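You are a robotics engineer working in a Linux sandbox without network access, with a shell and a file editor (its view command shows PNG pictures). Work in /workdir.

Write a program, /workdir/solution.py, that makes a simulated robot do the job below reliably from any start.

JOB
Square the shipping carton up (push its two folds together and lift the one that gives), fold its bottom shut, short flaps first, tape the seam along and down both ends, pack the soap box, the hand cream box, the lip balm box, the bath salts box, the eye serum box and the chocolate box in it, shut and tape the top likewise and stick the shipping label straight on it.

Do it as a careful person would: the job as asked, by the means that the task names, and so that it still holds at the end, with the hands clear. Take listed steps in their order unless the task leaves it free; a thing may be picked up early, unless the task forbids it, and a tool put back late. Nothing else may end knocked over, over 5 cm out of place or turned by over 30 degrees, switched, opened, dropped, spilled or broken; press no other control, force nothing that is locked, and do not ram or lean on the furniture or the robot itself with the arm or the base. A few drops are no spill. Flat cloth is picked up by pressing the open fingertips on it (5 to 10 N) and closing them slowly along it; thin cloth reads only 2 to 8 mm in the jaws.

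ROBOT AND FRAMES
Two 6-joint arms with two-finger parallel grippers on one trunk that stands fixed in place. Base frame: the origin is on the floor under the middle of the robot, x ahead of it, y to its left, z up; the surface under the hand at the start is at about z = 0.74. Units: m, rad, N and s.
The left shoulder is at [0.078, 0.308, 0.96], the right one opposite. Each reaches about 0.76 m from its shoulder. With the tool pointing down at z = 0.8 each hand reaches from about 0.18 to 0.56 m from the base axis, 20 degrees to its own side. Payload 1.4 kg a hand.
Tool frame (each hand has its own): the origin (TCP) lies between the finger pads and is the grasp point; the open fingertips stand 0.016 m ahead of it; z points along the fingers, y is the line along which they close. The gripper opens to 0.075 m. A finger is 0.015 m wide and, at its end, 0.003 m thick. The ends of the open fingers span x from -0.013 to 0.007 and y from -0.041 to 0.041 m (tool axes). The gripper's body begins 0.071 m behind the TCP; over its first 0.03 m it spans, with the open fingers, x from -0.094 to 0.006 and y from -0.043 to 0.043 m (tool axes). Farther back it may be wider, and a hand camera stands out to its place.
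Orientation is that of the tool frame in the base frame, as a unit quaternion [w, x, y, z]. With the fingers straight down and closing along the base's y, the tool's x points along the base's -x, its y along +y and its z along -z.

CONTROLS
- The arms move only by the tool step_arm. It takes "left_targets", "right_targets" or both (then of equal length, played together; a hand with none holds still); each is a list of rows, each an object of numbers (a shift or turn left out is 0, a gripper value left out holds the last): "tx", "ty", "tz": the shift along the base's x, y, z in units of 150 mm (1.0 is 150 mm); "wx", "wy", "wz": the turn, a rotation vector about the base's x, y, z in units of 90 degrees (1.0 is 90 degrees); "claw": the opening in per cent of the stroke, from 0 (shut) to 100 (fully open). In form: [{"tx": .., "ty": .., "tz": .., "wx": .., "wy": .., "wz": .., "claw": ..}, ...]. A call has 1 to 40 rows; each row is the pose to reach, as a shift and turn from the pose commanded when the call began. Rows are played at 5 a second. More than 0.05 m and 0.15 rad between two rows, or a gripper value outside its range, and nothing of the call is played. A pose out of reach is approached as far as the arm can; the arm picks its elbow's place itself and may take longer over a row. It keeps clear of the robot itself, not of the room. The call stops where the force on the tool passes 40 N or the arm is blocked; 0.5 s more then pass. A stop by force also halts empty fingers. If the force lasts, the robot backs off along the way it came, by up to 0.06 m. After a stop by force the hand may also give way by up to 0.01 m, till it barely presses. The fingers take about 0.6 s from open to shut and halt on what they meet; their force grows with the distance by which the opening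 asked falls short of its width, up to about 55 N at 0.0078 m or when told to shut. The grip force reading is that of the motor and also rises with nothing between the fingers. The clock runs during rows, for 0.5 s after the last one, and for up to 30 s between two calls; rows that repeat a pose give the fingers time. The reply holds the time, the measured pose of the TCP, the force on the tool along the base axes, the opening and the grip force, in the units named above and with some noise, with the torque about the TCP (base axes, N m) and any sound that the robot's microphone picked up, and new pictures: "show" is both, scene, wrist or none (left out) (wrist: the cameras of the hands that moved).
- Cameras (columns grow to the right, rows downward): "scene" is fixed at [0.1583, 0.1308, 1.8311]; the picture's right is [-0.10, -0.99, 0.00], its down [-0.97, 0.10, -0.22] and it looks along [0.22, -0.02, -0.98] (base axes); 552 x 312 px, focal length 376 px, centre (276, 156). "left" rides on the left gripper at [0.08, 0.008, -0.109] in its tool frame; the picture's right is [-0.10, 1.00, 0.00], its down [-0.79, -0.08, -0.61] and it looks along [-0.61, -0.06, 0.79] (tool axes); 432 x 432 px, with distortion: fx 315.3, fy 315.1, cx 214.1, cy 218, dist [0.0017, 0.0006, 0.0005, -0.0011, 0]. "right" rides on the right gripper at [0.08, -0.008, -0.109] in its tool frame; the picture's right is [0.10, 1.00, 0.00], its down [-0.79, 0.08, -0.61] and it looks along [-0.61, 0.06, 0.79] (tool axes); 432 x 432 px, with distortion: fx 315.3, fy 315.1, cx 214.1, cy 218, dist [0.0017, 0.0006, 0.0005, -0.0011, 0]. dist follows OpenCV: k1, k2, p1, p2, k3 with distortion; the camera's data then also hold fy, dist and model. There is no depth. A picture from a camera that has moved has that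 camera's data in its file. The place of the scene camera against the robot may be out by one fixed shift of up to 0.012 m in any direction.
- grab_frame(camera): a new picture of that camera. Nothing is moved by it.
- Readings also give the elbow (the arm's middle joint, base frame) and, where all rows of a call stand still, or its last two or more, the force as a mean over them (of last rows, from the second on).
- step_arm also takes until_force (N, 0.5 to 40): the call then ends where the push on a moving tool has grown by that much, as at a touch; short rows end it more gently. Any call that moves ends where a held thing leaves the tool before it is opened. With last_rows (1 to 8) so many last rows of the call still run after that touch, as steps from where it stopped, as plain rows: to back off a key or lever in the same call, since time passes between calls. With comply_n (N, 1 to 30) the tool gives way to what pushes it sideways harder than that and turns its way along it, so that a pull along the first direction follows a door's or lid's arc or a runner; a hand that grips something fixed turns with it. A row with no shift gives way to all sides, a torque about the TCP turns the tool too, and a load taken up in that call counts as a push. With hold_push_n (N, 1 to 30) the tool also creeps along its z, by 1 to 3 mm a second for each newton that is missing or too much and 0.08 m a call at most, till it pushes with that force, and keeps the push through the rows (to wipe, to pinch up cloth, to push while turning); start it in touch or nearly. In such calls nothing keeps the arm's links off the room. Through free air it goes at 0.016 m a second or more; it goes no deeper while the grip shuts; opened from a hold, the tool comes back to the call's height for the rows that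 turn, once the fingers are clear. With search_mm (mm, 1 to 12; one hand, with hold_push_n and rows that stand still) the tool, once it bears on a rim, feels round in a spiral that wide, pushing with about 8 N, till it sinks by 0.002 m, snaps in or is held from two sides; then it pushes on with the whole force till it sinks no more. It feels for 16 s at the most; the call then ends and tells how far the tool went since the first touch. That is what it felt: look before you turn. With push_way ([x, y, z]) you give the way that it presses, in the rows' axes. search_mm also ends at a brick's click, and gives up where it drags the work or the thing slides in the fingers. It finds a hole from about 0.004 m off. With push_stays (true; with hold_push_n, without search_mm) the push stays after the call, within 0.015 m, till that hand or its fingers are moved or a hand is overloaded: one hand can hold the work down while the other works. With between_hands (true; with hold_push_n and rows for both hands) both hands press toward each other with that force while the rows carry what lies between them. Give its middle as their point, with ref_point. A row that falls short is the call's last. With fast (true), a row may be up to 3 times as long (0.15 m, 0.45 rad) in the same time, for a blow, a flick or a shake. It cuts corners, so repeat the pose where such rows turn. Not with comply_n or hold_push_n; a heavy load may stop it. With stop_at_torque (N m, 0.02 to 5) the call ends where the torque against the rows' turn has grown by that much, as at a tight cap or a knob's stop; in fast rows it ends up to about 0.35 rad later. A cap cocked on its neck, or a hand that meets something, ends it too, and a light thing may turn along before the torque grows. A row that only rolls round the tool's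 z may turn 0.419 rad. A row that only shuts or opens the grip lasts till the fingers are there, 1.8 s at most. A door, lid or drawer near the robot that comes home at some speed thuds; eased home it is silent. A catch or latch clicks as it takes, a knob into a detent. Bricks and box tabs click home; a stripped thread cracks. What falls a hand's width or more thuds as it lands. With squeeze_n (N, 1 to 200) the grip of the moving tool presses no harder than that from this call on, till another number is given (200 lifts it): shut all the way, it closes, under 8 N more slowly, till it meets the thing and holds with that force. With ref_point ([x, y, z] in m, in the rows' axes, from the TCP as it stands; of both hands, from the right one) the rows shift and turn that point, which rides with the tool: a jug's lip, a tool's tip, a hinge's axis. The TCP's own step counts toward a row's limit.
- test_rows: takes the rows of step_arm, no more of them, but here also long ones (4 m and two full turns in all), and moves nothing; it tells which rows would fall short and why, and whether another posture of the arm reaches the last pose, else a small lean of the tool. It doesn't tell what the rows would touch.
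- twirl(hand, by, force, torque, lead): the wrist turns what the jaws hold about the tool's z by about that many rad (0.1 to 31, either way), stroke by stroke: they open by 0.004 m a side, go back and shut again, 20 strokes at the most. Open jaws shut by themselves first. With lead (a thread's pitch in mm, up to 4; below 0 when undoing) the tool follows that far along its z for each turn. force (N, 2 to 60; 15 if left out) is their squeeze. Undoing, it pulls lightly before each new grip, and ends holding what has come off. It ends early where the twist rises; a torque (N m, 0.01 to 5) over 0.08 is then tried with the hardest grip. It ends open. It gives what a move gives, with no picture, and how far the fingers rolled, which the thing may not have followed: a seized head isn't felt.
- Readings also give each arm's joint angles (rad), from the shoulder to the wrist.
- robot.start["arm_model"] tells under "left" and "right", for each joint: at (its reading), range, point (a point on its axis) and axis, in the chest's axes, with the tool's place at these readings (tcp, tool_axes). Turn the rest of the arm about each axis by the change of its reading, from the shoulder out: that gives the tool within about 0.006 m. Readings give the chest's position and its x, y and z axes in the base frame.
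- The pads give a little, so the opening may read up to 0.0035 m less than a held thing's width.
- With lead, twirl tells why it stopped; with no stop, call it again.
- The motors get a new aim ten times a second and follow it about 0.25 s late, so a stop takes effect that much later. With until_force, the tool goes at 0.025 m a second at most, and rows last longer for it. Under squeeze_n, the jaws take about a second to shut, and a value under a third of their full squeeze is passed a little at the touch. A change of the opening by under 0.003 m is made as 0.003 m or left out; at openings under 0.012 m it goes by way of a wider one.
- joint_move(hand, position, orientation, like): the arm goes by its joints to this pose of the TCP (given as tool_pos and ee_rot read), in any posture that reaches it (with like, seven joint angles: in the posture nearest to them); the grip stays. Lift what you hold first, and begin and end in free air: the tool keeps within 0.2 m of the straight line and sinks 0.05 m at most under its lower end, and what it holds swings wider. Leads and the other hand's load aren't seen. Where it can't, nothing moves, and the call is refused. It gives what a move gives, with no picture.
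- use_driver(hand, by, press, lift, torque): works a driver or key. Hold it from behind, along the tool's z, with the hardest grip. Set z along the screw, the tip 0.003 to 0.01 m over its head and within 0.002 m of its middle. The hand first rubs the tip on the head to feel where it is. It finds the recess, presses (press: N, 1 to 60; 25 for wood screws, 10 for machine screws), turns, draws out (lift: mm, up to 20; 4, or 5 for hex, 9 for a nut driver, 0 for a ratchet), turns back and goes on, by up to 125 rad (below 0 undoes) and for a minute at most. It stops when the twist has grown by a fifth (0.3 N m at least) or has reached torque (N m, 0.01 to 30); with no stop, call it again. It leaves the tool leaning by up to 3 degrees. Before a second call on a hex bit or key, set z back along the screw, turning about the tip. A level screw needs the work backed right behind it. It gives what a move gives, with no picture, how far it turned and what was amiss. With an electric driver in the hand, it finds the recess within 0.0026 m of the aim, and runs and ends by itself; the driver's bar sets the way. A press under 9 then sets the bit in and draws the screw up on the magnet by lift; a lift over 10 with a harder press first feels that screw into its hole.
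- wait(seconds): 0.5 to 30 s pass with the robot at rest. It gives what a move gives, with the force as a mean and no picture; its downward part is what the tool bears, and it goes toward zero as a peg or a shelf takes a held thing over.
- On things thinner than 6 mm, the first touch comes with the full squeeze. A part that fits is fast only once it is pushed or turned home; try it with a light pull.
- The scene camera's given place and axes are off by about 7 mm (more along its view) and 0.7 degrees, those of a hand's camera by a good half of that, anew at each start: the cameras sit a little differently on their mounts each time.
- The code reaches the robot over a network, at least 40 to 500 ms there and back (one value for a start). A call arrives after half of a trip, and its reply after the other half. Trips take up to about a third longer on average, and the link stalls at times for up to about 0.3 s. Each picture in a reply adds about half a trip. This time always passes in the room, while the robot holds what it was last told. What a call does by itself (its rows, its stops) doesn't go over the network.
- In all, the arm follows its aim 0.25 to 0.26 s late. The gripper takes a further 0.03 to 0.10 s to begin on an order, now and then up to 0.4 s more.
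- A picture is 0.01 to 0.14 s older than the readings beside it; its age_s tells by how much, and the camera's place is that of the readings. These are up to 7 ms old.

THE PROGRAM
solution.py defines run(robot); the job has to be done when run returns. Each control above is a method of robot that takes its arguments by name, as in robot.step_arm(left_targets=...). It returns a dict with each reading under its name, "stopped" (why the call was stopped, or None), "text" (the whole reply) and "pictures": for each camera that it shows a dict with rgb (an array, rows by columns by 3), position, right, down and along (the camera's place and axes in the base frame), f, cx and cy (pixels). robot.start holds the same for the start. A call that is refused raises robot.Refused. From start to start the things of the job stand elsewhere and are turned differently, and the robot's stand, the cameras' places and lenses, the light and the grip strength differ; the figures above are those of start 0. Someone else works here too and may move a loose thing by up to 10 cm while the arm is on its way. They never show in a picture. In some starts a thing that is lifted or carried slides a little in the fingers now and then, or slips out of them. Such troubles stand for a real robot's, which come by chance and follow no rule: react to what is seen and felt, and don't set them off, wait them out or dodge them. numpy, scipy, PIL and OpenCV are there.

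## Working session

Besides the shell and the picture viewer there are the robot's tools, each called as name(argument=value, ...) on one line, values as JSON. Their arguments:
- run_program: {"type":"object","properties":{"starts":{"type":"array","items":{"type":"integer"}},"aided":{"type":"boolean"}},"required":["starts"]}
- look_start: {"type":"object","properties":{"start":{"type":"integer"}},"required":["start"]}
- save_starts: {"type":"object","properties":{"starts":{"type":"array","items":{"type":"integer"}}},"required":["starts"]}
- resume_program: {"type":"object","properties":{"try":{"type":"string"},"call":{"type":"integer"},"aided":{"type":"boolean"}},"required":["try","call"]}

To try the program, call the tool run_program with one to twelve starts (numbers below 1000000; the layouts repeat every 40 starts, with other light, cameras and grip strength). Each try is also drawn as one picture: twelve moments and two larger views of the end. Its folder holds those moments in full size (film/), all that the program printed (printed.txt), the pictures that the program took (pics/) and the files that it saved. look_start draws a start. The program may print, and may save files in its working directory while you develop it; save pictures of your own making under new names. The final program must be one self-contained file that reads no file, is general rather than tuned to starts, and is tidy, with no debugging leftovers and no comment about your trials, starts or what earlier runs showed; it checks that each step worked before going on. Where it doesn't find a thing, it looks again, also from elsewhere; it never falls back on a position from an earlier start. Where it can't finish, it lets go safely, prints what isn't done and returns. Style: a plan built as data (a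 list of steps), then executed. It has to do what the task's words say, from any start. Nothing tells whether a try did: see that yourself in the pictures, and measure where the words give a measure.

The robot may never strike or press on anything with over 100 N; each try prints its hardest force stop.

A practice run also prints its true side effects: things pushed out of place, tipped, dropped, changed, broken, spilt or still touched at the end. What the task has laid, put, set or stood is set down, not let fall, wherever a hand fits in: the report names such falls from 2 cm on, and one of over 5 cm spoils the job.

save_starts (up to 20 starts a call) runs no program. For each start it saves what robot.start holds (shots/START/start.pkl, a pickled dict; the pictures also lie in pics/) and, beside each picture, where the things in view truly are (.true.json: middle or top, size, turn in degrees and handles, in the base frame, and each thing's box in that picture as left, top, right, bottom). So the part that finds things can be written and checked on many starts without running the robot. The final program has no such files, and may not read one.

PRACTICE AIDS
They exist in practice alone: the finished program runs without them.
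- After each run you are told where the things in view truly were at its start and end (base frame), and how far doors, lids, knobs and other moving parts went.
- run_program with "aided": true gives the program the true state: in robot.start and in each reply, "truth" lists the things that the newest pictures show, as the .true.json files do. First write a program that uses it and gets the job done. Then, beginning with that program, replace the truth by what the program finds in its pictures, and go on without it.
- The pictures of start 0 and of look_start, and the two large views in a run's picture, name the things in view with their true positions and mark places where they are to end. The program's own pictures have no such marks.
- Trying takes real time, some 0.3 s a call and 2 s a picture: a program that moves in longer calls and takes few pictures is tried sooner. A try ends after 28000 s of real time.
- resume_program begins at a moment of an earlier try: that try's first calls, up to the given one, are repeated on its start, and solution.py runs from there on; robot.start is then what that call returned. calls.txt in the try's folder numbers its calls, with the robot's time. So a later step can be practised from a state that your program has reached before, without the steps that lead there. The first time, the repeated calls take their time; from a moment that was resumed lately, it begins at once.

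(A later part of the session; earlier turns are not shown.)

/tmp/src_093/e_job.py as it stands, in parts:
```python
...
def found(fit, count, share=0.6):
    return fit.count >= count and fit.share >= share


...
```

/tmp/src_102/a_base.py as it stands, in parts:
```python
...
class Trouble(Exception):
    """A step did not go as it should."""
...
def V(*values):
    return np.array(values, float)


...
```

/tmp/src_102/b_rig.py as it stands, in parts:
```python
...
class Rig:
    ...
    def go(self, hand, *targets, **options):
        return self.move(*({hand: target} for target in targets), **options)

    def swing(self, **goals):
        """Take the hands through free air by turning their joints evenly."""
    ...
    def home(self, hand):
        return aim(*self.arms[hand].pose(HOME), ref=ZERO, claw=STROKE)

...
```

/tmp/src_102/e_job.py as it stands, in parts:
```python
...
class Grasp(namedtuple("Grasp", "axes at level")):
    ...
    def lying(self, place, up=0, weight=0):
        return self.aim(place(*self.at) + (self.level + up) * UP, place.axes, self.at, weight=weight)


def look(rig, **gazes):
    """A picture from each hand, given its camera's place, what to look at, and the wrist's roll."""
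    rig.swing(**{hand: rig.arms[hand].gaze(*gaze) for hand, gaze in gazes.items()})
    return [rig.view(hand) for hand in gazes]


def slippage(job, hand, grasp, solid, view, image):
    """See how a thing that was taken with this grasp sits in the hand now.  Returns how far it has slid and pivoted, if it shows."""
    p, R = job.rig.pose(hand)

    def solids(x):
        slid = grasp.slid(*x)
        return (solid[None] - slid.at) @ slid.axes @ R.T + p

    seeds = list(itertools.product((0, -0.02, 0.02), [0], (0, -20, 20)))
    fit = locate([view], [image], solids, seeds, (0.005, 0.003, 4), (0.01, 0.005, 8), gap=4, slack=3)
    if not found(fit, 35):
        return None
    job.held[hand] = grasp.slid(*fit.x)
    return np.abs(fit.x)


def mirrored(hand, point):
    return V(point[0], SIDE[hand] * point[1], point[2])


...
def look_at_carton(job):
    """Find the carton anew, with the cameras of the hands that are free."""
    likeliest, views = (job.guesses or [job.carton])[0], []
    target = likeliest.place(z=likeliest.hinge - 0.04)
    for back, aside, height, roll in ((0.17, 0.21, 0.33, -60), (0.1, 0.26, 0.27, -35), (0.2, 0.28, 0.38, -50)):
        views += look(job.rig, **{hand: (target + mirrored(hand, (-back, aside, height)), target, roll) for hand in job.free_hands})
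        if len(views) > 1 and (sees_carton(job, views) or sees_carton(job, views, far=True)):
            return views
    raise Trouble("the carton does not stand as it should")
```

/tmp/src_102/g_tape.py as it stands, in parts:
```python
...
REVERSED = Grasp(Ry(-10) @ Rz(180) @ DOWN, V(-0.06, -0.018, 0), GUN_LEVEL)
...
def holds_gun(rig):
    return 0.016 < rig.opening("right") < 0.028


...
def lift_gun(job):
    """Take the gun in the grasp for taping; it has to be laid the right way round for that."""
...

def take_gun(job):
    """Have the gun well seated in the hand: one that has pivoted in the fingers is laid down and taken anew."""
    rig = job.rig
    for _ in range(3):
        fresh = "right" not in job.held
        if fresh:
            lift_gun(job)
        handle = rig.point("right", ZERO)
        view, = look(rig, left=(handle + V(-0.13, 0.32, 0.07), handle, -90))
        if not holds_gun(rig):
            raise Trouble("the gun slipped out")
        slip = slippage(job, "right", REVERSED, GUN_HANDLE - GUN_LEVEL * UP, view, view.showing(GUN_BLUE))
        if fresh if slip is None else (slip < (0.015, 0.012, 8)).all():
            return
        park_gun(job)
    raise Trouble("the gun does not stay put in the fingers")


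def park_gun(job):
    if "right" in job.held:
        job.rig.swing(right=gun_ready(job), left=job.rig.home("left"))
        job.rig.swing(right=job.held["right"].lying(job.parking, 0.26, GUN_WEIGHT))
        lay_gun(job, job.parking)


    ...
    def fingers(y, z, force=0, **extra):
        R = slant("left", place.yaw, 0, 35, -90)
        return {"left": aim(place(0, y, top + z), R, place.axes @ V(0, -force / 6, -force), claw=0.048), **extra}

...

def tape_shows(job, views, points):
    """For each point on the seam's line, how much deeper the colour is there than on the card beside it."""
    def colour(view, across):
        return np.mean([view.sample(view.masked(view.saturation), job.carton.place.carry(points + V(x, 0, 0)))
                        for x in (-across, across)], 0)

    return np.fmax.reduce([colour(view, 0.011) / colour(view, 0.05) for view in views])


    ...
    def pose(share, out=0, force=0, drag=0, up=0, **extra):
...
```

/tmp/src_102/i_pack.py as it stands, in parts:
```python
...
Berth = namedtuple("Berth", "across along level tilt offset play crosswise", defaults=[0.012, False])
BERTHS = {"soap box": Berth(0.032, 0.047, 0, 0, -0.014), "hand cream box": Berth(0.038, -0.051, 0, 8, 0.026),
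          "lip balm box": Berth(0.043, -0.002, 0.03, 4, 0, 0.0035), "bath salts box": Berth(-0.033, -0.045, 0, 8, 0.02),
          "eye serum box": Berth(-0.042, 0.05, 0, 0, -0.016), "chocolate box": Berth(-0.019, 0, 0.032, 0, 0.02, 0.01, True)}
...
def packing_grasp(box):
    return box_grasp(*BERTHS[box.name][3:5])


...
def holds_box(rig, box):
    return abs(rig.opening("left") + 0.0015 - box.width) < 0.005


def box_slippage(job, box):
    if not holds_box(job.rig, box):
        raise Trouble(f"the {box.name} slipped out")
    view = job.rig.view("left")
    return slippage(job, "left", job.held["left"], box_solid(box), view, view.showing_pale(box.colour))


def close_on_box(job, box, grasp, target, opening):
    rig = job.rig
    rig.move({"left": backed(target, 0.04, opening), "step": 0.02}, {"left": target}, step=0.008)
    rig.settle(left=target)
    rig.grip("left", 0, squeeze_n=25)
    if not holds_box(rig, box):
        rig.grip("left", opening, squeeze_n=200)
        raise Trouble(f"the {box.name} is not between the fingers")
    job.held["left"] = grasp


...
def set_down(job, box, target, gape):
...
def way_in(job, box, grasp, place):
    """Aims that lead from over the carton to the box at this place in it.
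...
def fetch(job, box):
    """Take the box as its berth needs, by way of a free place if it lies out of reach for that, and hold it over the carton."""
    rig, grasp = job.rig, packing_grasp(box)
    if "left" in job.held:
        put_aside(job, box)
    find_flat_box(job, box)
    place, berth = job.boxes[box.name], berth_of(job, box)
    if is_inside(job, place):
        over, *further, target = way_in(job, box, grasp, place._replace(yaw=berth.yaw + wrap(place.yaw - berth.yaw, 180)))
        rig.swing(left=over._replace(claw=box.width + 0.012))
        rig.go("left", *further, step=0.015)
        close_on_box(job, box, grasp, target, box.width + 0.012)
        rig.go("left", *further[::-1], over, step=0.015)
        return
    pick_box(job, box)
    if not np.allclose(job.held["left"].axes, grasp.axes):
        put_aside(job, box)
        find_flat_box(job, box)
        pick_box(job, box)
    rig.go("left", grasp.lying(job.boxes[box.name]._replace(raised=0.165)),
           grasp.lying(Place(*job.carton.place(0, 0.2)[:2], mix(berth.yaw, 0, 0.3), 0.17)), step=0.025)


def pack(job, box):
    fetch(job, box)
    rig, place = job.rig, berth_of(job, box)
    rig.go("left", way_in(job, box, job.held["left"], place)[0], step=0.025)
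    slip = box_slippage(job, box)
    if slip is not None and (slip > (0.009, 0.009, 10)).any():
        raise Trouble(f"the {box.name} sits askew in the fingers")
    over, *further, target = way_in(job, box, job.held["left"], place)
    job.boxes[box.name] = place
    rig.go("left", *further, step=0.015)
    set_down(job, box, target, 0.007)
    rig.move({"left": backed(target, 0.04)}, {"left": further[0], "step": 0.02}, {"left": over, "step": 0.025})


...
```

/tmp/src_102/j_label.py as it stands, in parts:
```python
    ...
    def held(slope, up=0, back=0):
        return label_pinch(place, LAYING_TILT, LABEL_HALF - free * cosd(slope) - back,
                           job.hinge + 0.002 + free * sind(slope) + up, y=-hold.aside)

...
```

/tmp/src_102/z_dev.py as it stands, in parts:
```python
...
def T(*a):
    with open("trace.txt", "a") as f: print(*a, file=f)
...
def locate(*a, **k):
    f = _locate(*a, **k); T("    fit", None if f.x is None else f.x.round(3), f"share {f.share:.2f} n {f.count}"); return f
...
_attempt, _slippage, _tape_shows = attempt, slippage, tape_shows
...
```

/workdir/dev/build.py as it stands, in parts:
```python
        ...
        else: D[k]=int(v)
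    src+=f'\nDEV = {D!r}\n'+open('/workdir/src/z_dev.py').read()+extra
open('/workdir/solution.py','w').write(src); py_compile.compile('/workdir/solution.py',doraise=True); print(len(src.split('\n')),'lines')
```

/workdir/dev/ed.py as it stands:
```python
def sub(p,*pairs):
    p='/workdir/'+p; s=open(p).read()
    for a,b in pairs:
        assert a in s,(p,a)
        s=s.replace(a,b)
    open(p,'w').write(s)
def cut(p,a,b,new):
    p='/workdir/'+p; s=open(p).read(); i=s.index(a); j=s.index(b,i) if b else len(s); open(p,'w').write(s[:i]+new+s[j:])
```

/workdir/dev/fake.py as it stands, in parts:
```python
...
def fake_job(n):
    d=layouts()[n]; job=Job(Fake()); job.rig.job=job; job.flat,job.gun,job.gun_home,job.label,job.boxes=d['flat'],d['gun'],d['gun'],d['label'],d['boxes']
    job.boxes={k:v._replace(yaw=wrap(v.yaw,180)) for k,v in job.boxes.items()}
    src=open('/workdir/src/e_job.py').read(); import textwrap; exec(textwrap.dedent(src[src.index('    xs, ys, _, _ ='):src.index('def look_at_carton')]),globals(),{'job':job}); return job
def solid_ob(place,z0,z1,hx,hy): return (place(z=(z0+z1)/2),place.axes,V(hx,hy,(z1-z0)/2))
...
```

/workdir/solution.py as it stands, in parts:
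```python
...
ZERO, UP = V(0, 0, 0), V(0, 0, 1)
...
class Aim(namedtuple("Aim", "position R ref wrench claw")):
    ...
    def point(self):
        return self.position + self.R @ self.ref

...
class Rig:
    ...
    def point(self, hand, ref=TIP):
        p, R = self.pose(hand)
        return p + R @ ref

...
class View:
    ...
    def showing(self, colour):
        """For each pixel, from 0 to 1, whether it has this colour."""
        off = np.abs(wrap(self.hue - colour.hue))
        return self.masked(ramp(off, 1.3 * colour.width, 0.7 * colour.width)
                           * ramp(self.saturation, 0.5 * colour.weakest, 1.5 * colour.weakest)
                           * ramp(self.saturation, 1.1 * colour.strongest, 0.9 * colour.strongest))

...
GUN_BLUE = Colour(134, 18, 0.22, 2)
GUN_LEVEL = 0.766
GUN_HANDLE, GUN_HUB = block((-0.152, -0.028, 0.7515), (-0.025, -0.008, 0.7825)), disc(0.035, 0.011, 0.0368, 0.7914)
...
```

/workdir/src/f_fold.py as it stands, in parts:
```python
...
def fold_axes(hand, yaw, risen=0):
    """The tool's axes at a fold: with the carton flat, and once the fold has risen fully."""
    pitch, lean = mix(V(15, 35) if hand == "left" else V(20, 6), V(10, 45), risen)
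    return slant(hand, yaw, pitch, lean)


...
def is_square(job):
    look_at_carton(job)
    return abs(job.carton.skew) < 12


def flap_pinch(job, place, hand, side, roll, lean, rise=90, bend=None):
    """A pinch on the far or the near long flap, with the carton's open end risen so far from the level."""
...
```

```bash
cd /workdir; cp -r src /tmp/src_103; cat > /tmp/e1.py <<'EOF'
exec(open('/workdir/dev/ed.py').read())
sub('src/f_fold.py',('V(20, 6), V(10, 45)','V(20, -2), V(10, 45)'))
sub('src/y_plan.py',('''        look_at_carton(job)


def let_go''','''        look_at_carton(job)
        rig.swing(**{hand: rig.home(hand) for hand in job.free_hands})


def let_go'''))
cut('src/i_pack.py','def box_slippage','def close_on_box','''def check_hold(rig, box):
    if not holds_box(rig, box):
        raise Trouble(f"the {box.name} slipped out")


''')
sub('src/i_pack.py',('''    if not holds_box(rig, box):
        raise Trouble(f"the {box.name} slipped out")
    rig.go("left", rig.aims''','''    check_hold(rig, box)
    rig.go("left", rig.aims'''),
('''    box_slippage(job, box)
    set_down(job, box, job.held["left"].lying(place), 0.016)''','''    set_down(job, box, grasp.lying(place), 0.016)'''),
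('''    rig.go("left", way_in(job, box, job.held["left"], place)[0], step=0.025)
    slip = box_slippage(job, box)
    if slip is not None and (slip > (0.009, 0.009, 10)).any():
        raise Trouble(f"the {box.name} sits askew in the fingers")
    over, *further, target = way_in(job, box, job.held["left"], place)
''','''    over, *further, target = way_in(job, box, job.held["left"], place)
    rig.go("left", over, step=0.025)
    check_hold(rig, box)
'''),
('Berth(0.043, -0.002, 0.03, 4, 0, 0.0035)','Berth(0.043, -0.001, 0.03, 4, 0, 0.0055)'),
('''    rig, grasp = job.rig, packing_grasp(box)
    if "left" in job.held:''','''    rig, grasp = job.rig, packing_grasp(box)
    rig.swing(right=rig.home("right"))
    if "left" in job.held:'''))
sub('src/e_job.py',('''        views += look(job.rig, **{hand: (target + mirrored(hand, (-back, aside, height)), target, roll) for hand in job.free_hands})
''','''        eyes = {hand: target + mirrored(hand, (max(-back, 0.2 - target[0]), aside, height)) for hand in job.free_hands}
        views += look(job.rig, **{hand: (eye, target, roll) for hand, eye in eyes.items()})
'''))
EOF
python3 /tmp/e1.py; sed -n 1,245p src/c_vision.py | head -260
```

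```text
# ---------------------------------------------------------------- seeing

Colour = namedtuple("Colour", "hue width weakest strongest")
Fit = namedtuple("Fit", "x share count")
CORNERS = np.array([(i, j, k) for i in (0, 1) for j in (0, 1) for k in (0, 1)], float)


def block(low, high):
    return V(*low) + CORNERS * (V(*high) - V(*low))


class View:
    """A hand camera's picture, with hue and saturation taken against the grey of hand and table."""

    def __init__(self, picture, arm, q, claimed):
        self.arm, self.q = arm, q
        p, R = claimed
        axes = Rotation.from_matrix(np.array([picture[k] for k in ("right", "down", "along")]).T).as_matrix()
        self.mount = R.T @ (V(*picture["position"]) - p), R.T @ axes
        self.focal, self.centre = V(picture["f"], picture.get("fy", picture["f"])), V(picture["cx"], picture["cy"])
        logs = np.log(cv2.GaussianBlur(picture["rgb"].astype(np.float32), (0, 0), 0.7) + 6)
        self.light = np.exp(logs.mean(-1)) - 6
        chroma = logs[..., ::2] - logs[..., 1:2]
        grey = np.median(chroma[-32:].reshape(-1, 2), 0) + V(-0.015, 0.015)
        plain = (np.linalg.norm(chroma - grey, axis=-1) < 0.08) & (self.light > 100)
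        if plain.sum() > 3000:
            grey = np.median(chroma[plain], 0)
        chroma -= grey
        self.saturation = np.linalg.norm(chroma, axis=-1)
        self.hue = np.degrees(np.arctan2(chroma[..., 1], chroma[..., 0]))

    def camera(self, error=None):
        error = self.arm.error if error is None else error
        p, R = self.arm.pose(self.q, error)
        return p + R @ (self.mount[0] + error[12:15]), R @ rotation(error[15:18]) @ self.mount[1]

    def project(self, points, camera=None):
        position, axes = camera or self.camera()
        local = (points - position) @ axes
        return local[..., :2] / np.maximum(local[..., 2:], 0.02) * self.focal + self.centre

    def on_level(self, pixel, z):
        """Where the ray through this pixel meets that height."""
        position, axes = self.camera()
        ray = axes @ np.r_[(pixel - self.centre) / self.focal, 1]
        return position + ray * (z - position[2]) / min(ray[2], -0.05)

    def masked(self, image):
        """The image with NaN where the open fingers hide the view."""
        image = image.astype(np.float32)
        if self.arm.shade is not None:
            image[self.arm.shade] = np.nan
        return image

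    def showing(self, colour):
        """For each pixel, from 0 to 1, whether it has this colour."""
        off = np.abs(wrap(self.hue - colour.hue))
        return self.masked(ramp(off, 1.3 * colour.width, 0.7 * colour.width)
                           * ramp(self.saturation, 0.5 * colour.weakest, 1.5 * colour.weakest)
                           * ramp(self.saturation, 1.1 * colour.strongest, 0.9 * colour.strongest))

    def showing_pale(self, colour):
        """The same without its blurred fringe, and with the patches next to it that are so bright that their colour is washed out."""
        image = self.showing(colour)
        peak = cv2.dilate(self.saturation * (image > 0.5), np.ones((7, 7))) + 1e-3
        image *= ramp(self.saturation, 0.3 * peak, 0.6 * peak)
        around = cv2.medianBlur(np.uint8(np.clip(self.light, 0, 255)), 121)
        near = cv2.dilate(cv2.erode(np.uint8(image > 0.5), np.ones((3, 3))), np.ones((35, 35)))
        return np.maximum(image, np.float32(near * ramp(self.light - around, 10, 30) * ramp(self.light, 205, 225)))

    def sample(self, image, points):
        """The image's values where these points show; NaN where they are not in view."""
        pixels = self.project(np.reshape(points, (-1, 1, 3))).astype(np.float32)
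        return cv2.remap(image, pixels, None, cv2.INTER_LINEAR, borderValue=np.nan)[:, 0]


def raster(solids, shape, scale=1.0):
    """The silhouette of projected convex solids."""
    mask = np.zeros(shape, np.uint8)
    for corners in np.round(((np.clip(solids, -4000, 4000) + 0.5) * scale - 0.5) * 16).astype(np.int32):
        cv2.fillConvexPoly(mask, cv2.convexHull(corners), 1, shift=4)
    return mask


def between(solids, samples):
    k, i, j = samples[:, :3].astype(int).T
    return mix(solids[k, i], solids[k, j], samples[:, 3:4])


def outline(solids, shape, gap):
    """Samples along a silhouette; each is a solid, two of its corners, a share, and the outward normal."""
    samples = [np.zeros((0, 6))]
    for k, corners in enumerate(solids):
        hull = cv2.convexHull(corners.astype(np.float32), returnPoints=False)[:, 0]
        for i, j in zip(hull, np.roll(hull, -1)):
            way = corners[j] - corners[i]
            count = int(np.linalg.norm(way) / gap)
            if 0 < count < 500:
                normal = unit(V(way[1], -way[0]))
                normal *= np.sign(normal @ (corners[i] - corners.mean(0)) + 1e-9)
                samples.append(np.c_[np.tile([k, i, j], (count, 1)), (np.arange(count) + 0.5) / count,
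                                     np.tile(normal, (count, 1))])
    samples = np.vstack(samples)
    pixels = between(solids, samples)
    samples = samples[((pixels > 4) & (pixels < V(*shape[::-1]) - 5)).all(1)]
    outside = np.round(between(solids, samples) + 1.6 * samples[:, 4:]).astype(int)
    return samples[raster(solids, shape)[outside[:, 1], outside[:, 0]] == 0]


def edges(image, pixels, normals, reach):
    """Along each normal: how far off the best step out of the colour is, whether there is one, and whether in view."""
    if not len(pixels):
        return np.zeros(0), np.zeros(0, bool), np.zeros(0, bool)
    width, size = 3, 2 * reach + 1
    ways = np.arange(-reach - width, reach + width + 1)
    places = (pixels[:, None] + ways[None, :, None] * normals[:, None]).astype(np.float32)
    values = cv2.remap(image, places, None, cv2.INTER_LINEAR, borderValue=np.nan)
    steps = sum(values[:, width - k:width - k + size] - values[:, width + k:width + k + size]
                for k in range(1, width + 1)) / width
    in_view, steps, rows = ~np.isnan(steps[:, reach]), np.nan_to_num(steps), np.arange(len(pixels))
    best = (steps * (1 - 0.3 * np.abs(np.arange(size) - reach) / reach)).argmax(1)
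    around = np.clip(best[:, None] + np.arange(-2, 3), 0, size - 1)
    weights = np.maximum(steps[rows[:, None], around] - 0.5 * steps[rows, best][:, None], 0) + 1e-9
    return (around * weights).sum(1) / weights.sum(1) - reach, steps[rows, best] > 0.45, in_view


def fit_outline(x, mean, spread, scene, images, reaches, gap=7, slack=2.5, more=lambda x: np.zeros(0)):
    """Fit x so that the solids scene(x), projected into each image, have that image's outline.

    mean and spread are the prior; more(x) gives further misses, in pixels; misses within slack count as hits.
    """
    x, share, count = V(*x), 0.0, 0
    for reach in reaches:
        found, in_view = [], 0
        for solids, image in zip(scene(x), images):
            samples = outline(solids, image.shape, gap)
            pixels, normals = between(solids, samples), samples[:, 4:]
            offsets, good, seen = edges(image, pixels, normals, reach)
            found.append((samples[good], ((pixels * normals).sum(1) + offsets)[good]))
            in_view += seen.sum()

        def misses(at):
            return np.concatenate([(between(solids, samples) * samples[:, 4:]).sum(1) - goal
                                   for solids, (samples, goal) in zip(scene(at), found)] + [more(at)])

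        miss, scale, change = misses(x), max(1.0, reach / 4), np.zeros(len(x))
        J = np.stack([(misses(x + 1e-3 * way) - miss) * 1e3 for way in np.diag(spread)], 1)
        for _ in range(6):
            weights = 0.25 / (scale + (miss + J @ change) ** 2 / scale) ** 2
            weights[len(miss) - len(more(x)):] = 0.5
            change = -np.linalg.solve(J.T @ (weights[:, None] * J) + np.eye(len(x)),
                                      J.T @ (weights * miss) + (x - mean) / spread)
        x = x + change * spread
        count = int((np.abs(miss + J @ change) < slack).sum())
        share = count / max(in_view, 1)
    return Fit(x, share, count)


def fit_area(seeds, steps, scene, images):
    """The x, near the best of the seeds, whose silhouette covers most of the colour and least else."""
    gains = [cv2.resize(np.nan_to_num(2 * image - 1), None, fx=0.25, fy=0.25, interpolation=cv2.INTER_AREA)
             for image in images]

    def score(x):
        return sum((gain * raster(solids, gain.shape, 0.25)).sum() for solids, gain in zip(scene(x), gains))

    x = max((V(*seed) for seed in seeds), key=score)
    ways = [way for way in np.vstack([np.diag(steps), -np.diag(steps)]) if way.any()]
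    best = score(x)
    for scale in (1, 0.5, 0.25, 0.125):
        for _ in range(12):
            before = best
            for way in ways:
                trial = score(x + scale * way)
                if trial > best:
                    x, best = x + scale * way, trial
            if best == before:
                break
    return x


def patches(views, images, z, region, least):
    """Middles, at this height, of the patches of a colour within (x0, x1, y0, y1), the biggest first."""
    every, middles = [], []
    for view, image in zip(views, images):
        _, _, stats, pixels = cv2.connectedComponentsWithStats((image > 0.5).astype(np.uint8))
        every += [(area, *view.on_level(pixel, z)[:2]) for area, pixel in zip(stats[1:, cv2.CC_STAT_AREA], pixels[1:]) if area > least]
    for _, x, y in sorted(every, reverse=True):
        if region[0] < x < region[1] and region[2] < y < region[3] and all(math.dist((x, y), other) > 0.02 for other in middles):
            middles.append((x, y))
    return middles[:20]


def locate(views, images, solids, seeds, steps, spread, gap=5, slack=2.5, setback=0.0):
    """Fit the parameters of solids(x) to these images, coarsely from the seeds and then finely."""
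    cameras = [(position - setback * axes[:, 2], axes) for position, axes in (view.camera() for view in views)]

    def scene(x):
        shape = solids(x)
        return [view.project(shape, camera) for view, camera in zip(views, cameras)]

    x = fit_area(seeds, steps, scene, images)
    return fit_outline(x, x, V(*spread), scene, images, (12, 8, 5, round(slack + 1.5)), gap, slack)


def search(views, images, solids, region, yaws, least, gap=5, slack=2.5):
    """The place of a rigid thing: each patch of its colour is tried as each of its solids, till one fits well."""
    best, size = Fit(None, 0.0, 0), np.ptp(solids[..., 0])
    for x, y in patches(views, images, solids[..., 2].max(), region, least):
        seeds = [(*(V(x, y, 0) - Rz(yaw) @ middle)[:2], yaw) for middle in solids.mean(1) for yaw in yaws]
        fit = locate(views, images, lambda place: Place(*place).carry(solids), seeds, (size / 12, size / 12, 7), (0.02, 0.02, 20), gap, slack)
        best = max(best, fit, key=lambda fit: fit.share * min(fit.count, 60))
        if found(best, 60, 0.8):
            break
    return best


def found(fit, count, share=0.6):
    return fit.count >= count and fit.share >= share


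def fingertips(views):
    """What the open fingers hide in these views, and the pixels of their two tips."""
    brightest = np.max([view.light for view in views], 0)
    _, labels = cv2.connectedComponents((brightest < 0.62 * np.median(brightest[:150])).astype(np.uint8))
    shade = np.isin(labels, [labels[310, 70], labels[310, 370], labels[420, 216]]) & (labels > 0)
    p, R = views[0].arm.pose(views[0].q)
    tips = []
    for column, row in views[0].project(FINGERTIPS @ R.T + p).astype(int):
        rows, columns = np.nonzero(shade[row - 28:row + 28, column - 25:column + 25])
        if not len(rows) or rows.min() == 0:
            raise Trouble("the fingertips do not stand out in the pictures")
        tips.append((column - 25 + columns[rows < rows.min() + 3].mean(), row - 28 + rows.min()))
    return cv2.dilate(shade.astype(np.uint8), np.ones((9, 9))) > 0, np.array(tips)


def gap(a, b):
    """How far two convex solids are apart, seen from above; below zero where they overlap."""
    hulls = [cv2.convexHull(np.float32(solid[:, :2]))[:, 0] for solid in (a, b)]
    sides = np.vstack([np.roll(hull, -1, 0) - hull for hull in hulls])
    normals = sides[:, ::-1] * (1, -1) / np.linalg.norm(sides, axis=1, keepdims=True)
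    p, q = (hull @ normals.T for hull in hulls)
    return np.maximum(p.min(0) - q.max(0), q.min(0) - p.max(0)).max()
```

```bash
cd /workdir; cat src/d_things.py
```

```text
# ---------------------------------------------------------------- the things

CARD = Colour(-58, 16, 0.19, 0.62)
FINGERTIPS = np.array([(0.005, -0.04, 0.016), (0.005, 0.04, 0.016)])
CARD_THICKNESS = 0.0035


def flat_panel(y0, y1, z0, z1, half):
    corners = block((-half, y0, TABLE), (half, y1, TABLE + CARD_THICKNESS))
    corners[:, 2] += np.where(CORNERS[:, 1] > 0, z1, z0)
    return corners


# The flat carton: each wall, and the same again with its two flaps.  Its folds are at y = -0.185 and 0.185.
FLAT = np.array([flat_panel(y0 + inset, y1 - inset, z0, z1, half)
                 for y0, y1, z0, z1, flaps in ((-0.035, 0.185, 0, 0, 0.1235), (-0.185, -0.035, 0.005, 0, 0.1192),
                                               (0.035, 0.185, 0.006, 0.0035, 0.1192),
                                               (-0.185, 0.035, 0.006, 0.006, 0.1235))
                 for inset, half in ((-0.001, 0.048), (0.0028, flaps))])


def find_flat(views):
    images = [view.showing(CARD) for view in views]
    seeds = [(x, y, yaw) for x, y in patches(views, images, TABLE, (0.15, 0.7, -0.4, 0.4), 1500) or [(0.45, 0)]
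             for yaw in (-45, -20, 0, 20, 45)]
    return locate(views, images, lambda x: Place(*x).carry(FLAT), seeds, (0.03, 0.03, 10), (0.05, 0.05, 20), gap=7, slack=4.5)


def fit_arms(views, flat):
    """Both arms' errors and the flat carton's place, from its outline in all these views."""
    arms = {view.arm.name: view.arm for view in views}
    size, tips = len(ERROR_SPREAD), {}
    for hand, arm in arms.items():
        arm.error = np.zeros(size)
        own = [view for view in views if view.arm is arm]
        arm.shade, pixels = fingertips(own)
        tips[hand] = own[0], pixels

    def error(x, hand):
        return x[3:].reshape(2, size)[HANDS.index(hand)]

    def scene(x):
        shape = Place(*x[:3]).carry(FLAT)
        return [view.project(shape, view.camera(error(x, view.arm.name))) for view in views]

    def other_misses(x):
        """The fingertips have to show where they do, and straight ahead the TCP is about where it is read."""
        misses = []
        for hand, (view, pixels) in tips.items():
            arm = arms[hand]
            p, R = arm.pose(view.q, error(x, hand))
            misses += list(view.project(FINGERTIPS @ R.T + p, view.camera(error(x, hand))) - pixels)
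            misses.append((arm.pose(AHEAD, error(x, hand))[0] - arm.chain(AHEAD)[0]) / 0.002)
        return np.concatenate(misses)

    mean = np.r_[flat[:3], np.zeros(2 * size)]
    fit = fit_outline(mean, mean, np.r_[0.1, 0.1, 30, ERROR_SPREAD, ERROR_SPREAD], scene,
                      [view.showing(CARD) for view in views], (50, 40, 25, 15, 8, 5, 4), more=other_misses)
    for hand, arm in arms.items():
        arm.error = error(fit.x, hand)
    return fit


# The standing carton in its own axes: y runs along the seam, the far side is at +x.
HALF_LENGTH, HALF_WIDTH = 0.11, 0.075
HINGE_BOTTOM_UP, HINGE_TOP_UP, FLAP = 0.911, 0.838, 0.075
# lying is 1 where the bottom faces the robot and -1 where it faces away; hinge is the height of the upper flaps' creases.
Carton = namedtuple("Carton", "place skew flaps lying hinge", defaults=[0, HINGE_BOTTOM_UP])


def carton_solids(x, hinge, lying=0):
    """Walls and upper flaps for x: place, skew, and how far the left, right, far and near flaps lean in."""
    along, across = V(0, 1, 0), Rz(x[3]) @ V(1, 0, 0)
    sides = ((HALF_LENGTH * along, across, HALF_WIDTH, 0.004), (-HALF_LENGTH * along, -across, HALF_WIDTH, 0.004),
             (HALF_WIDTH * across, -along, HALF_LENGTH, 0), (-HALF_WIDTH * across, along, HALF_LENGTH, 0))
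    u, v, w = (CORNERS * V(2, CARD_THICKNESS, 1) - V(1, CARD_THICKNESS / 2, 0)).T[:, :, None]
    solids = []
    for (middle, way, half, lower), lean in zip(sides, x[4:]):
        out = V(-way[1], way[0], 0)
        pivot = middle + CARD_THICKNESS / 2 * out + (hinge - lower) * UP
        solids.append(pivot + u * (half + 0.002) * way + v * out + w * (TABLE - pivot[2]) * UP)
        rise, face = cosd(lean) * UP - sind(lean) * out, cosd(lean) * out + sind(lean) * UP
        solids.append(pivot + u * (half - 0.002) * way + v * face + w * FLAP * rise)
    if hinge == HINGE_TOP_UP:
        solids.append(block((-HALF_WIDTH, -HALF_LENGTH, TABLE), (HALF_WIDTH, HALF_LENGTH, TABLE + CARD_THICKNESS)))
    solids = np.array(solids)
    if lying:
        solids = (solids - 0.8635 * UP) @ Ry(90 * lying) + (TABLE + HALF_WIDTH * across[0] + CARD_THICKNESS) * UP
    return Place(*x[:3]).carry(solids)


def find_carton(views, expected, far=False):
    """The opened carton, looked for near where and how it is expected, or else far around."""
    images = [view.showing(CARD) for view in views]
    loose = expected.hinge == HINGE_BOTTOM_UP
    mean = V(*expected.place[:3], expected.skew * loose, *expected.flaps)
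    shifts, turns = ((-0.1, -0.05, 0, 0.05, 0.1), (-60, -30, 0, 30, 60, 90)) if far else ((0,), (0,))
    seeds = [mean + V(x, y, yaw, 0, 0, 0, 0, 0) for x in shifts for y in shifts for yaw in turns]
    return locate(views, images, lambda x: carton_solids(x, expected.hinge, expected.lying), seeds,
                  (0.015, 0.015, 8, 0, 0, 0, 0, 0), (0.02, 0.02, 15, 5 if loose else 0.3, 12, 12, 12, 12), slack=4.5, setback=0.005)


Box = namedtuple("Box", "name length width height colour")
BOXES = [Box("soap box", 0.078, 0.052, 0.028, Colour(11, 24, 0.075, 0.45)),
         Box("hand cream box", 0.095, 0.040, 0.030, Colour(-131, 20, 0.13, 2)),
         Box("lip balm box", 0.072, 0.030, 0.024, Colour(-83, 11, 0.3, 2)),
         Box("bath salts box", 0.075, 0.050, 0.032, Colour(61, 20, 0.13, 2)),
         Box("eye serum box", 0.085, 0.032, 0.032, Colour(139, 18, 0.14, 2)),
         Box("chocolate box", 0.085, 0.054, 0.022, Colour(5, 16, 0.36, 3))]


def box_solid(box):
    return block((-box.length / 2, -box.width / 2, 0), (box.length / 2, box.width / 2, box.height))


def find_box(views, box, region, raised=0):
    """Place of a box that lies flat within (x0, x1, y0, y1), with its length along its own x.

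    In the carton its sides may take on the colour of the card, so that only its top shows.
    """
    images, whole = [view.showing_pale(box.colour) for view in views], box_solid(box)[None] + (TABLE + raised) * UP
    shapes = [whole] + [np.maximum(whole, V(-1, -1, whole[..., 2].max() - 0.001))] * bool(raised)
    return max((search(views, images, solids, region, range(-75, 91, 15), 60, 4, 3) for solids in shapes), key=lambda fit: fit.share)


def disc(x, y, radius, z):
    angles = np.arange(8) * math.pi / 4
    return np.c_[x + radius * np.cos(angles), y + radius * np.sin(angles), np.full(8, z)]


# The tape gun in its own axes, as it lies on its side: x runs from the butt to the roller.
GUN_BLUE = Colour(134, 18, 0.22, 2)
GUN_LEVEL = 0.766
GUN_HANDLE, GUN_HUB = block((-0.152, -0.028, 0.7515), (-0.025, -0.008, 0.7825)), disc(0.035, 0.011, 0.0368, 0.7914)
GUN_ROLL = np.vstack([disc(0.035, 0.011, 0.06, z) for z in (TABLE, 0.792)])
GUN_NOSE = block((0.05, -0.062, TABLE), (0.155, -0.012, 0.792))
ROLLER, BUTT, GUN_MIDDLE = V(0.142, -0.049, 0), V(-0.153, -0.018, 0), V(0.01, 0, 0)
ROLLER_RADIUS, GUN_WEIGHT = 0.012, 4.3


def find_gun(views, region):
    return search(views, [view.showing(GUN_BLUE) for view in views], np.array([GUN_HANDLE, GUN_HUB]), region, range(-180, 180, 10), 300)


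LABEL_LEVEL = 0.815
LABEL = block((-0.057, -0.038, 0), (0.057, 0.038, 0.0001))
FEEDER = block((-0.06, -0.058, TABLE), (0.085, 0.058, LABEL_LEVEL))


def label_image(view):
    """What is plain and nearly as bright as the brightest, with the print filled in."""
    plain = view.saturation < 0.14
    top = np.percentile(view.light[plain], 99)
    white = np.nan_to_num(view.masked(ramp(view.light, 0.74 * top, 0.9 * top) * plain))
    return view.masked(cv2.morphologyEx(white, cv2.MORPH_CLOSE, np.ones((9, 9))))


def paper_image(view):
    """What has no colour, as the label has none where it shows against the carton."""
    plain = np.maximum(ramp(view.saturation, 0.27, 0.15), view.light < 50)
    return view.masked(cv2.morphologyEx(np.float32(plain), cv2.MORPH_CLOSE, np.ones((5, 5))))


def find_label(views, region):
    return search(views, [label_image(view) for view in views], LABEL[None] + LABEL_LEVEL * UP, region, range(-60, 61, 15), 500)
```

```bash
cd /workdir; cat > /tmp/e2.py <<'EOF'
exec(open('/workdir/dev/ed.py').read())
cut('src/e_job.py','def slippage(','def mirrored','')
cut('src/g_tape.py','def take_gun(','def park_gun','''def slippage(job):
    """See with the left camera how the gun sits in the fingers.  Returns how far it has slid and pivoted, if it shows."""
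    rig, handle = job.rig, job.rig.point("right", ZERO)
    view, = look(rig, left=(handle + V(-0.13, 0.32, 0.07), handle, -90))
    if not holds_gun(rig):
        raise Trouble("the gun slipped out")
    p, R = rig.pose("right")

    def solids(x):
        slid = REVERSED.slid(*x)
        return (GUN_HANDLE[None] - GUN_LEVEL * UP - slid.at) @ slid.axes @ R.T + p

    seeds = list(itertools.product((0, -0.02, 0.02), [0], (0, -20, 20)))
    fit = locate([view], [view.showing(GUN_BLUE)], solids, seeds, (0.005, 0.003, 4), (0.01, 0.005, 8), gap=4, slack=3)
    if not found(fit, 35):
        return None
    aside, _, pivot = fit.x
    job.held["right"] = REVERSED.slid(aside, 0, pivot)
    return np.abs(fit.x)


def take_gun(job):
    """Have the gun well seated in the hand: one that has pivoted in the fingers is laid down and taken anew."""
    for _ in range(3):
        fresh = "right" not in job.held
        if fresh:
            lift_gun(job)
        slip = slippage(job)
        if fresh if slip is None else (slip < (0.015, 0.02, 8)).all():
            return
        park_gun(job)
    raise Trouble("the gun does not stay put in the fingers")


''')
cut('src/z_dev.py','def slippage(','def tape_shows','''def slippage(job):
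    r = _slippage(job); g = job.held["right"]; p, R = job.rig.pose("right"); note = ""
    t = next((t for t in SPY.truth or [] if "gun" in t["name"] and "centre" in t), None)
    if t:
        true = (V(*t["centre"]) - p) @ R; seen = (V(0, 0, 0.003) - g.at) @ g.axes; note = f"true {(true * 1000).round(0)} seen {(seen * 1000).round(0)}"
    T("    GRASP", r if r is None else (r * (1000, 1000, 1)).round(1), note); return r
''')
EOF
python3 /tmp/e2.py; python3 dev/build.py final; python3 dev/lint.py; wc solution.py; cat dev/build.py; B=1 W=230 dev/s.sh 102_82 9 70
```

```text
2177 lines
  2176  12584 102186 solution.py
"""build.py [final] [stop=N] [watch=a,b] [split=k] [show=box,gun] [tries=n] [from=RUN_START:STEP ...] [extra=file]"""
import sys,glob,py_compile
src=''.join(open(f).read() for f in sorted(glob.glob('/workdir/src/[a-y]_*.py')))
if 'final' not in sys.argv:
    D={'states':{}}; extra=''
    for a in sys.argv[1:]:
        k,v=a.split('=')
        if k=='from':
            run,step=v.split(':'); r,_,st=run.partition('_'); d=glob.glob(f'/workdir/runs/{int(r):03d}_start{st or "*"}')[0]; n,t,b=open(f'{d}/state_{step}.txt').read().split(); D['states'][float(t)]=b; print('resume',d.split('/')[-1],'call',n)
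        elif k=='watch': D[k]=[int(x) for x in v.split(',')]
        elif k=='show': D[k]=v.split(',')
        elif k=='extra': extra+=open(v).read()
        elif k=='tries': extra+=f'\nTRIES = {v}\n'
        else: D[k]=int(v)
    src+=f'\nDEV = {D!r}\n'+open('/workdir/src/z_dev.py').read()+extra
open('/workdir/solution.py','w').write(src); py_compile.compile('/workdir/solution.py',doraise=True); print(len(src.split('\n')),'lines')
==== 9 tape the bottom from one end
[136] t=345 | l [0.352 -0.073 1.189] e[2 1 -1] F[1 -4 2] 
[137] left t=345 C[0.332, 0.024, 0.864] y-80 t90 gun[0.466, -0.273, 1.089] y106.0 t90 Bb47.5 Fb41.8 Lb88.6 Rb88.5
 GRASP right [3. 1.7 0.8] true [64. -15. 8.] seen [63. -18. 7.]
[138] t=349 | l [0.392 0.121 0.991] e[0 -1 2] F[0 -1 1] op48 | r [0.441 -0.13 0.916] e[0 -1 1] F[-0 -0 -3] op22 
[139] t=353 | l [0.392 0.097 0.909] e[-6 5 -7] r2 F[-1 2 22] op47 | r [0.436 -0.104 0.858] e[-0 1 1] F[-0 -0 -2] op22 
[140] NOTE ['heard: rip']
[140] t=355 | r [0.432 -0.078 0.875] e[3 -3 -4] F[3 -9 -7] op22 
[141] NOTE ['heard: rip']
[141] t=357 | r [0.43 -0.079 0.914] e[-1 0 -1] F[-0 -2 -5] op22 
[142] t=360 | r [0.429 -0.077 0.948] e[-1 -0 0] F[-1 -1 -4] op22 
[143] t=363 | r [0.413 0.011 0.925] e[-2 10 -1] r2 F[1 -2 4] op22 
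[144] t=364 | r [0.418 -0.002 0.946] e[2 4 4] F[-0 -2 -7] op22 
[145] t=368 | r [0.421 0.011 0.924] e[-2 8 -2] r2 F[-0 -3 6] op22 
[146] t=370 | r [0.427 -0.001 0.945] e[2 3 2] F[-1 -2 -6] op22 
[147] t=373 | r [0.406 0.007 0.925] e[-1 8 -1] F[1 -0 8] op22 
[148] t=375 | r [0.411 -0.003 0.945] e[2 4 3] F[-0 -2 -5] op22 
[149] t=379 | r [0.414 0.007 0.925] e[-2 6 -2] F[0 -2 6] op22 
[150] t=382 | l [0.35 0.326 0.974] e[-1 -2 -0] F[-4 -2 -2] op48 
[151] NOTE ['heard: snap']
[151] t=386 | r [0.382 0.186 0.935] e[1 8 6] F[-0 0 -4] op22 
[152] t=389 | r [0.43 -0.052 1] e[4 3 5] F[0 1 -2] op22 
[153] t=391 | r [0.461 -0.226 0.951] e[1 0 1] F[1 -0 -4] op22 
[154] t=395 | l [0.26 0.161 1.105] e[-0 0 0] F[1 1 -2] 
[155] left t=395 C[0.318, 0.018, 0.864] y-74 t90 gun[0.468, -0.285, 1.087] y107.0 t89 Bb53.2 Fb41.3 Lb87.9 Rb88.4
[156] t=398 | l [0.354 0.191 1.078] e[0 0 -0] F[1 0 1] 
[157] left t=398 C[0.318, 0.018, 0.864] y-74 t90 gun[0.468, -0.285, 1.087] y107.0 t89 Bb53.2 Fb41.3 Lb87.9 Rb88.4
PRINT tape the bottom from one end: the tape does not hold the flaps shut
==== None withdraw
[159] t=402 | l [0.35 0.209 1.111] e[-1 -1 -3] r7 F[1 -0 -1] GIVE8 | r [0.471 -0.274 1.224] e[-0 0 2] F[-0 0 -7] op22 
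[160] t=404 | l [0.18 0.229 1.06] e[0 -1 0] F[1 0 1] | r [0.46 -0.231 0.95] e[0 1 0] F[1 -0 -3] op22 
[161] t=407 | l [0.244 0.159 1.102] e[-0 1 1] F[1 0 0] 
[162] left t=407 C[0.318, 0.018, 0.864] y-74 t90 gun[0.469, -0.289, 1.086] y109.0 t89 Bb53.2 Fb41.3 Lb87.9 Rb88.4
[163] t=410 | l [0.34 0.187 1.078] e[-2 0 -1] F[-0 -0 -0] 
[164] left t=410 C[0.318, 0.018, 0.864] y-74 t90 gun[0.469, -0.289, 1.086] y109.0 t89 Bb53.2 Fb41.3 Lb87.9 Rb88.4
==== 8 set the carton right
[165] t=414 | l [0.355 -0.09 1.186] e[3 0 -2] F[2 -3 2] 
[166] left t=414 C[0.318, 0.018, 0.864] y-74 t90 gun[0.469, -0.29, 1.086] y109.0 t89 Bb53.2 Fb41.3 Lb87.9 Rb88.4
 GRASP right [3.1 0.4 0.8] true [63. -16. 8.] seen [63. -18. 8.]
[167] t=422 | l [0.345 0.202 0.955] e[1 0 -1] F[1 -1 1] | r [0.442 -0.125 0.958] e[0 0 2] F[-2 -1 -5] op22 
[168] t=427 | l [0.371 0.18 0.953] e[-2 -2 -3] F[0 -1 -1] | r [0.451 -0.11 0.953] e[0 -0 -3] F[1 0 -5] op22 
[169] t=432 | r [0.463 -0.233 0.952] e[3 -1 2] F[1 0 -2] op22 
[170] t=437 | l [0.266 0.151 1.103] e[0 -1 -2] F[1 0 -1] 
[171] left t=437 C[0.331, 0.025, 0.864] y-76 t90 gun[0.469, -0.29, 1.089] y103.0 t90 Bb51.6 Fb41.7 Lb86.9 Rb87.6
[172] t=440 | l [0.358 0.182 1.079] e[-1 -1 1] F[1 -0 0] 
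[173] left t=440 C[0.331, 0.025, 0.864] y-76 t90 gun[0.468, -0.29, 1.089] y103.0 t90 Bb51.6 Fb41.7 Lb86.9 Rb87.6
==== 9 tape the bottom from one end
[174] t=444 | l [0.353 -0.092 1.188] e[1 -1 -2] F[0 -1 1] 
[175] left t=444 C[0.331, 0.025, 0.864] y-76 t90 gun[0.468, -0.291, 1.089] y104.0 t90 Bb51.6 Fb41.7 Lb86.9 Rb87.6
 GRASP right [4.9 0.5 0.8] true [63. -16. 7.] seen [64. -18. 8.]
[176] t=448 | l [0.386 0.121 0.989] e[-0 -1 -0] F[1 -1 1] op48 | r [0.453 -0.126 0.916] e[1 -1 2] F[-2 -0 -4] op22 
[177] t=452 | l [0.391 0.099 0.909] e[-3 6 -7] r2 F[1 2 22] op47 | r [0.447 -0.099 0.859] e[1 2 2] F[1 -0 -2] op22 
[178] NOTE ['heard: rip']
[178] t=454 | r [0.436 -0.072 0.875] e[-2 -0 -3] F[2 -7 -5] op22 
[179] NOTE ['heard: rip']
[179] t=456 | r [0.433 -0.072 0.914] e[-6 4 -0] F[-1 0 -6] op22 
[180] t=459 | r [0.437 -0.074 0.947] e[-1 -1 -1] F[-1 -2 -5] op22 
[181] t=462 | r [0.416 -0.002 0.923] e[-2 -4 -3] F[0 -2 5] op22 
[182] t=463 | r [0.422 -0.002 0.946] e[3 2 3] F[-2 -2 -6] op22 
[183] t=467 | r [0.422 0.01 0.923] e[-4 5 -4] F[0 -0 8] op22 
[184] t=469 | r [0.43 -0 0.945] e[2 2 3] F[-2 -2 -7] op22 
[185] NOTE ['heard: snap']
[185] t=472 | r [0.406 0.007 0.923] e[-4 7 -3] F[0 -3 4] op22 
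[186] t=474 | r [0.414 -0.003 0.945] e[2 3 3] F[-1 -2 -4] op22 
[187] t=478 | r [0.414 0.007 0.922] e[-3 5 -4] F[1 -2 8] op22 
[188] t=482 | l [0.33 0.324 0.973] e[-2 -0 -1] F[-1 -2 -1] op48 
[189] t=485 | r [0.373 0.183 0.934] e[1 7 6] F[-0 4 -3] op22 
[190] t=486 | r [0.376 0.193 0.927] e[5 15 20] r3 F[1 3 -1] op22 
[191] t=487 | r [0.377 0.197 0.924] e[6 18 27] r4 F[1 3 -2] op22 
[192] t=488 | r [0.379 0.199 0.919] e[8 20 33] r5 F[0 2 -1] op22 
```

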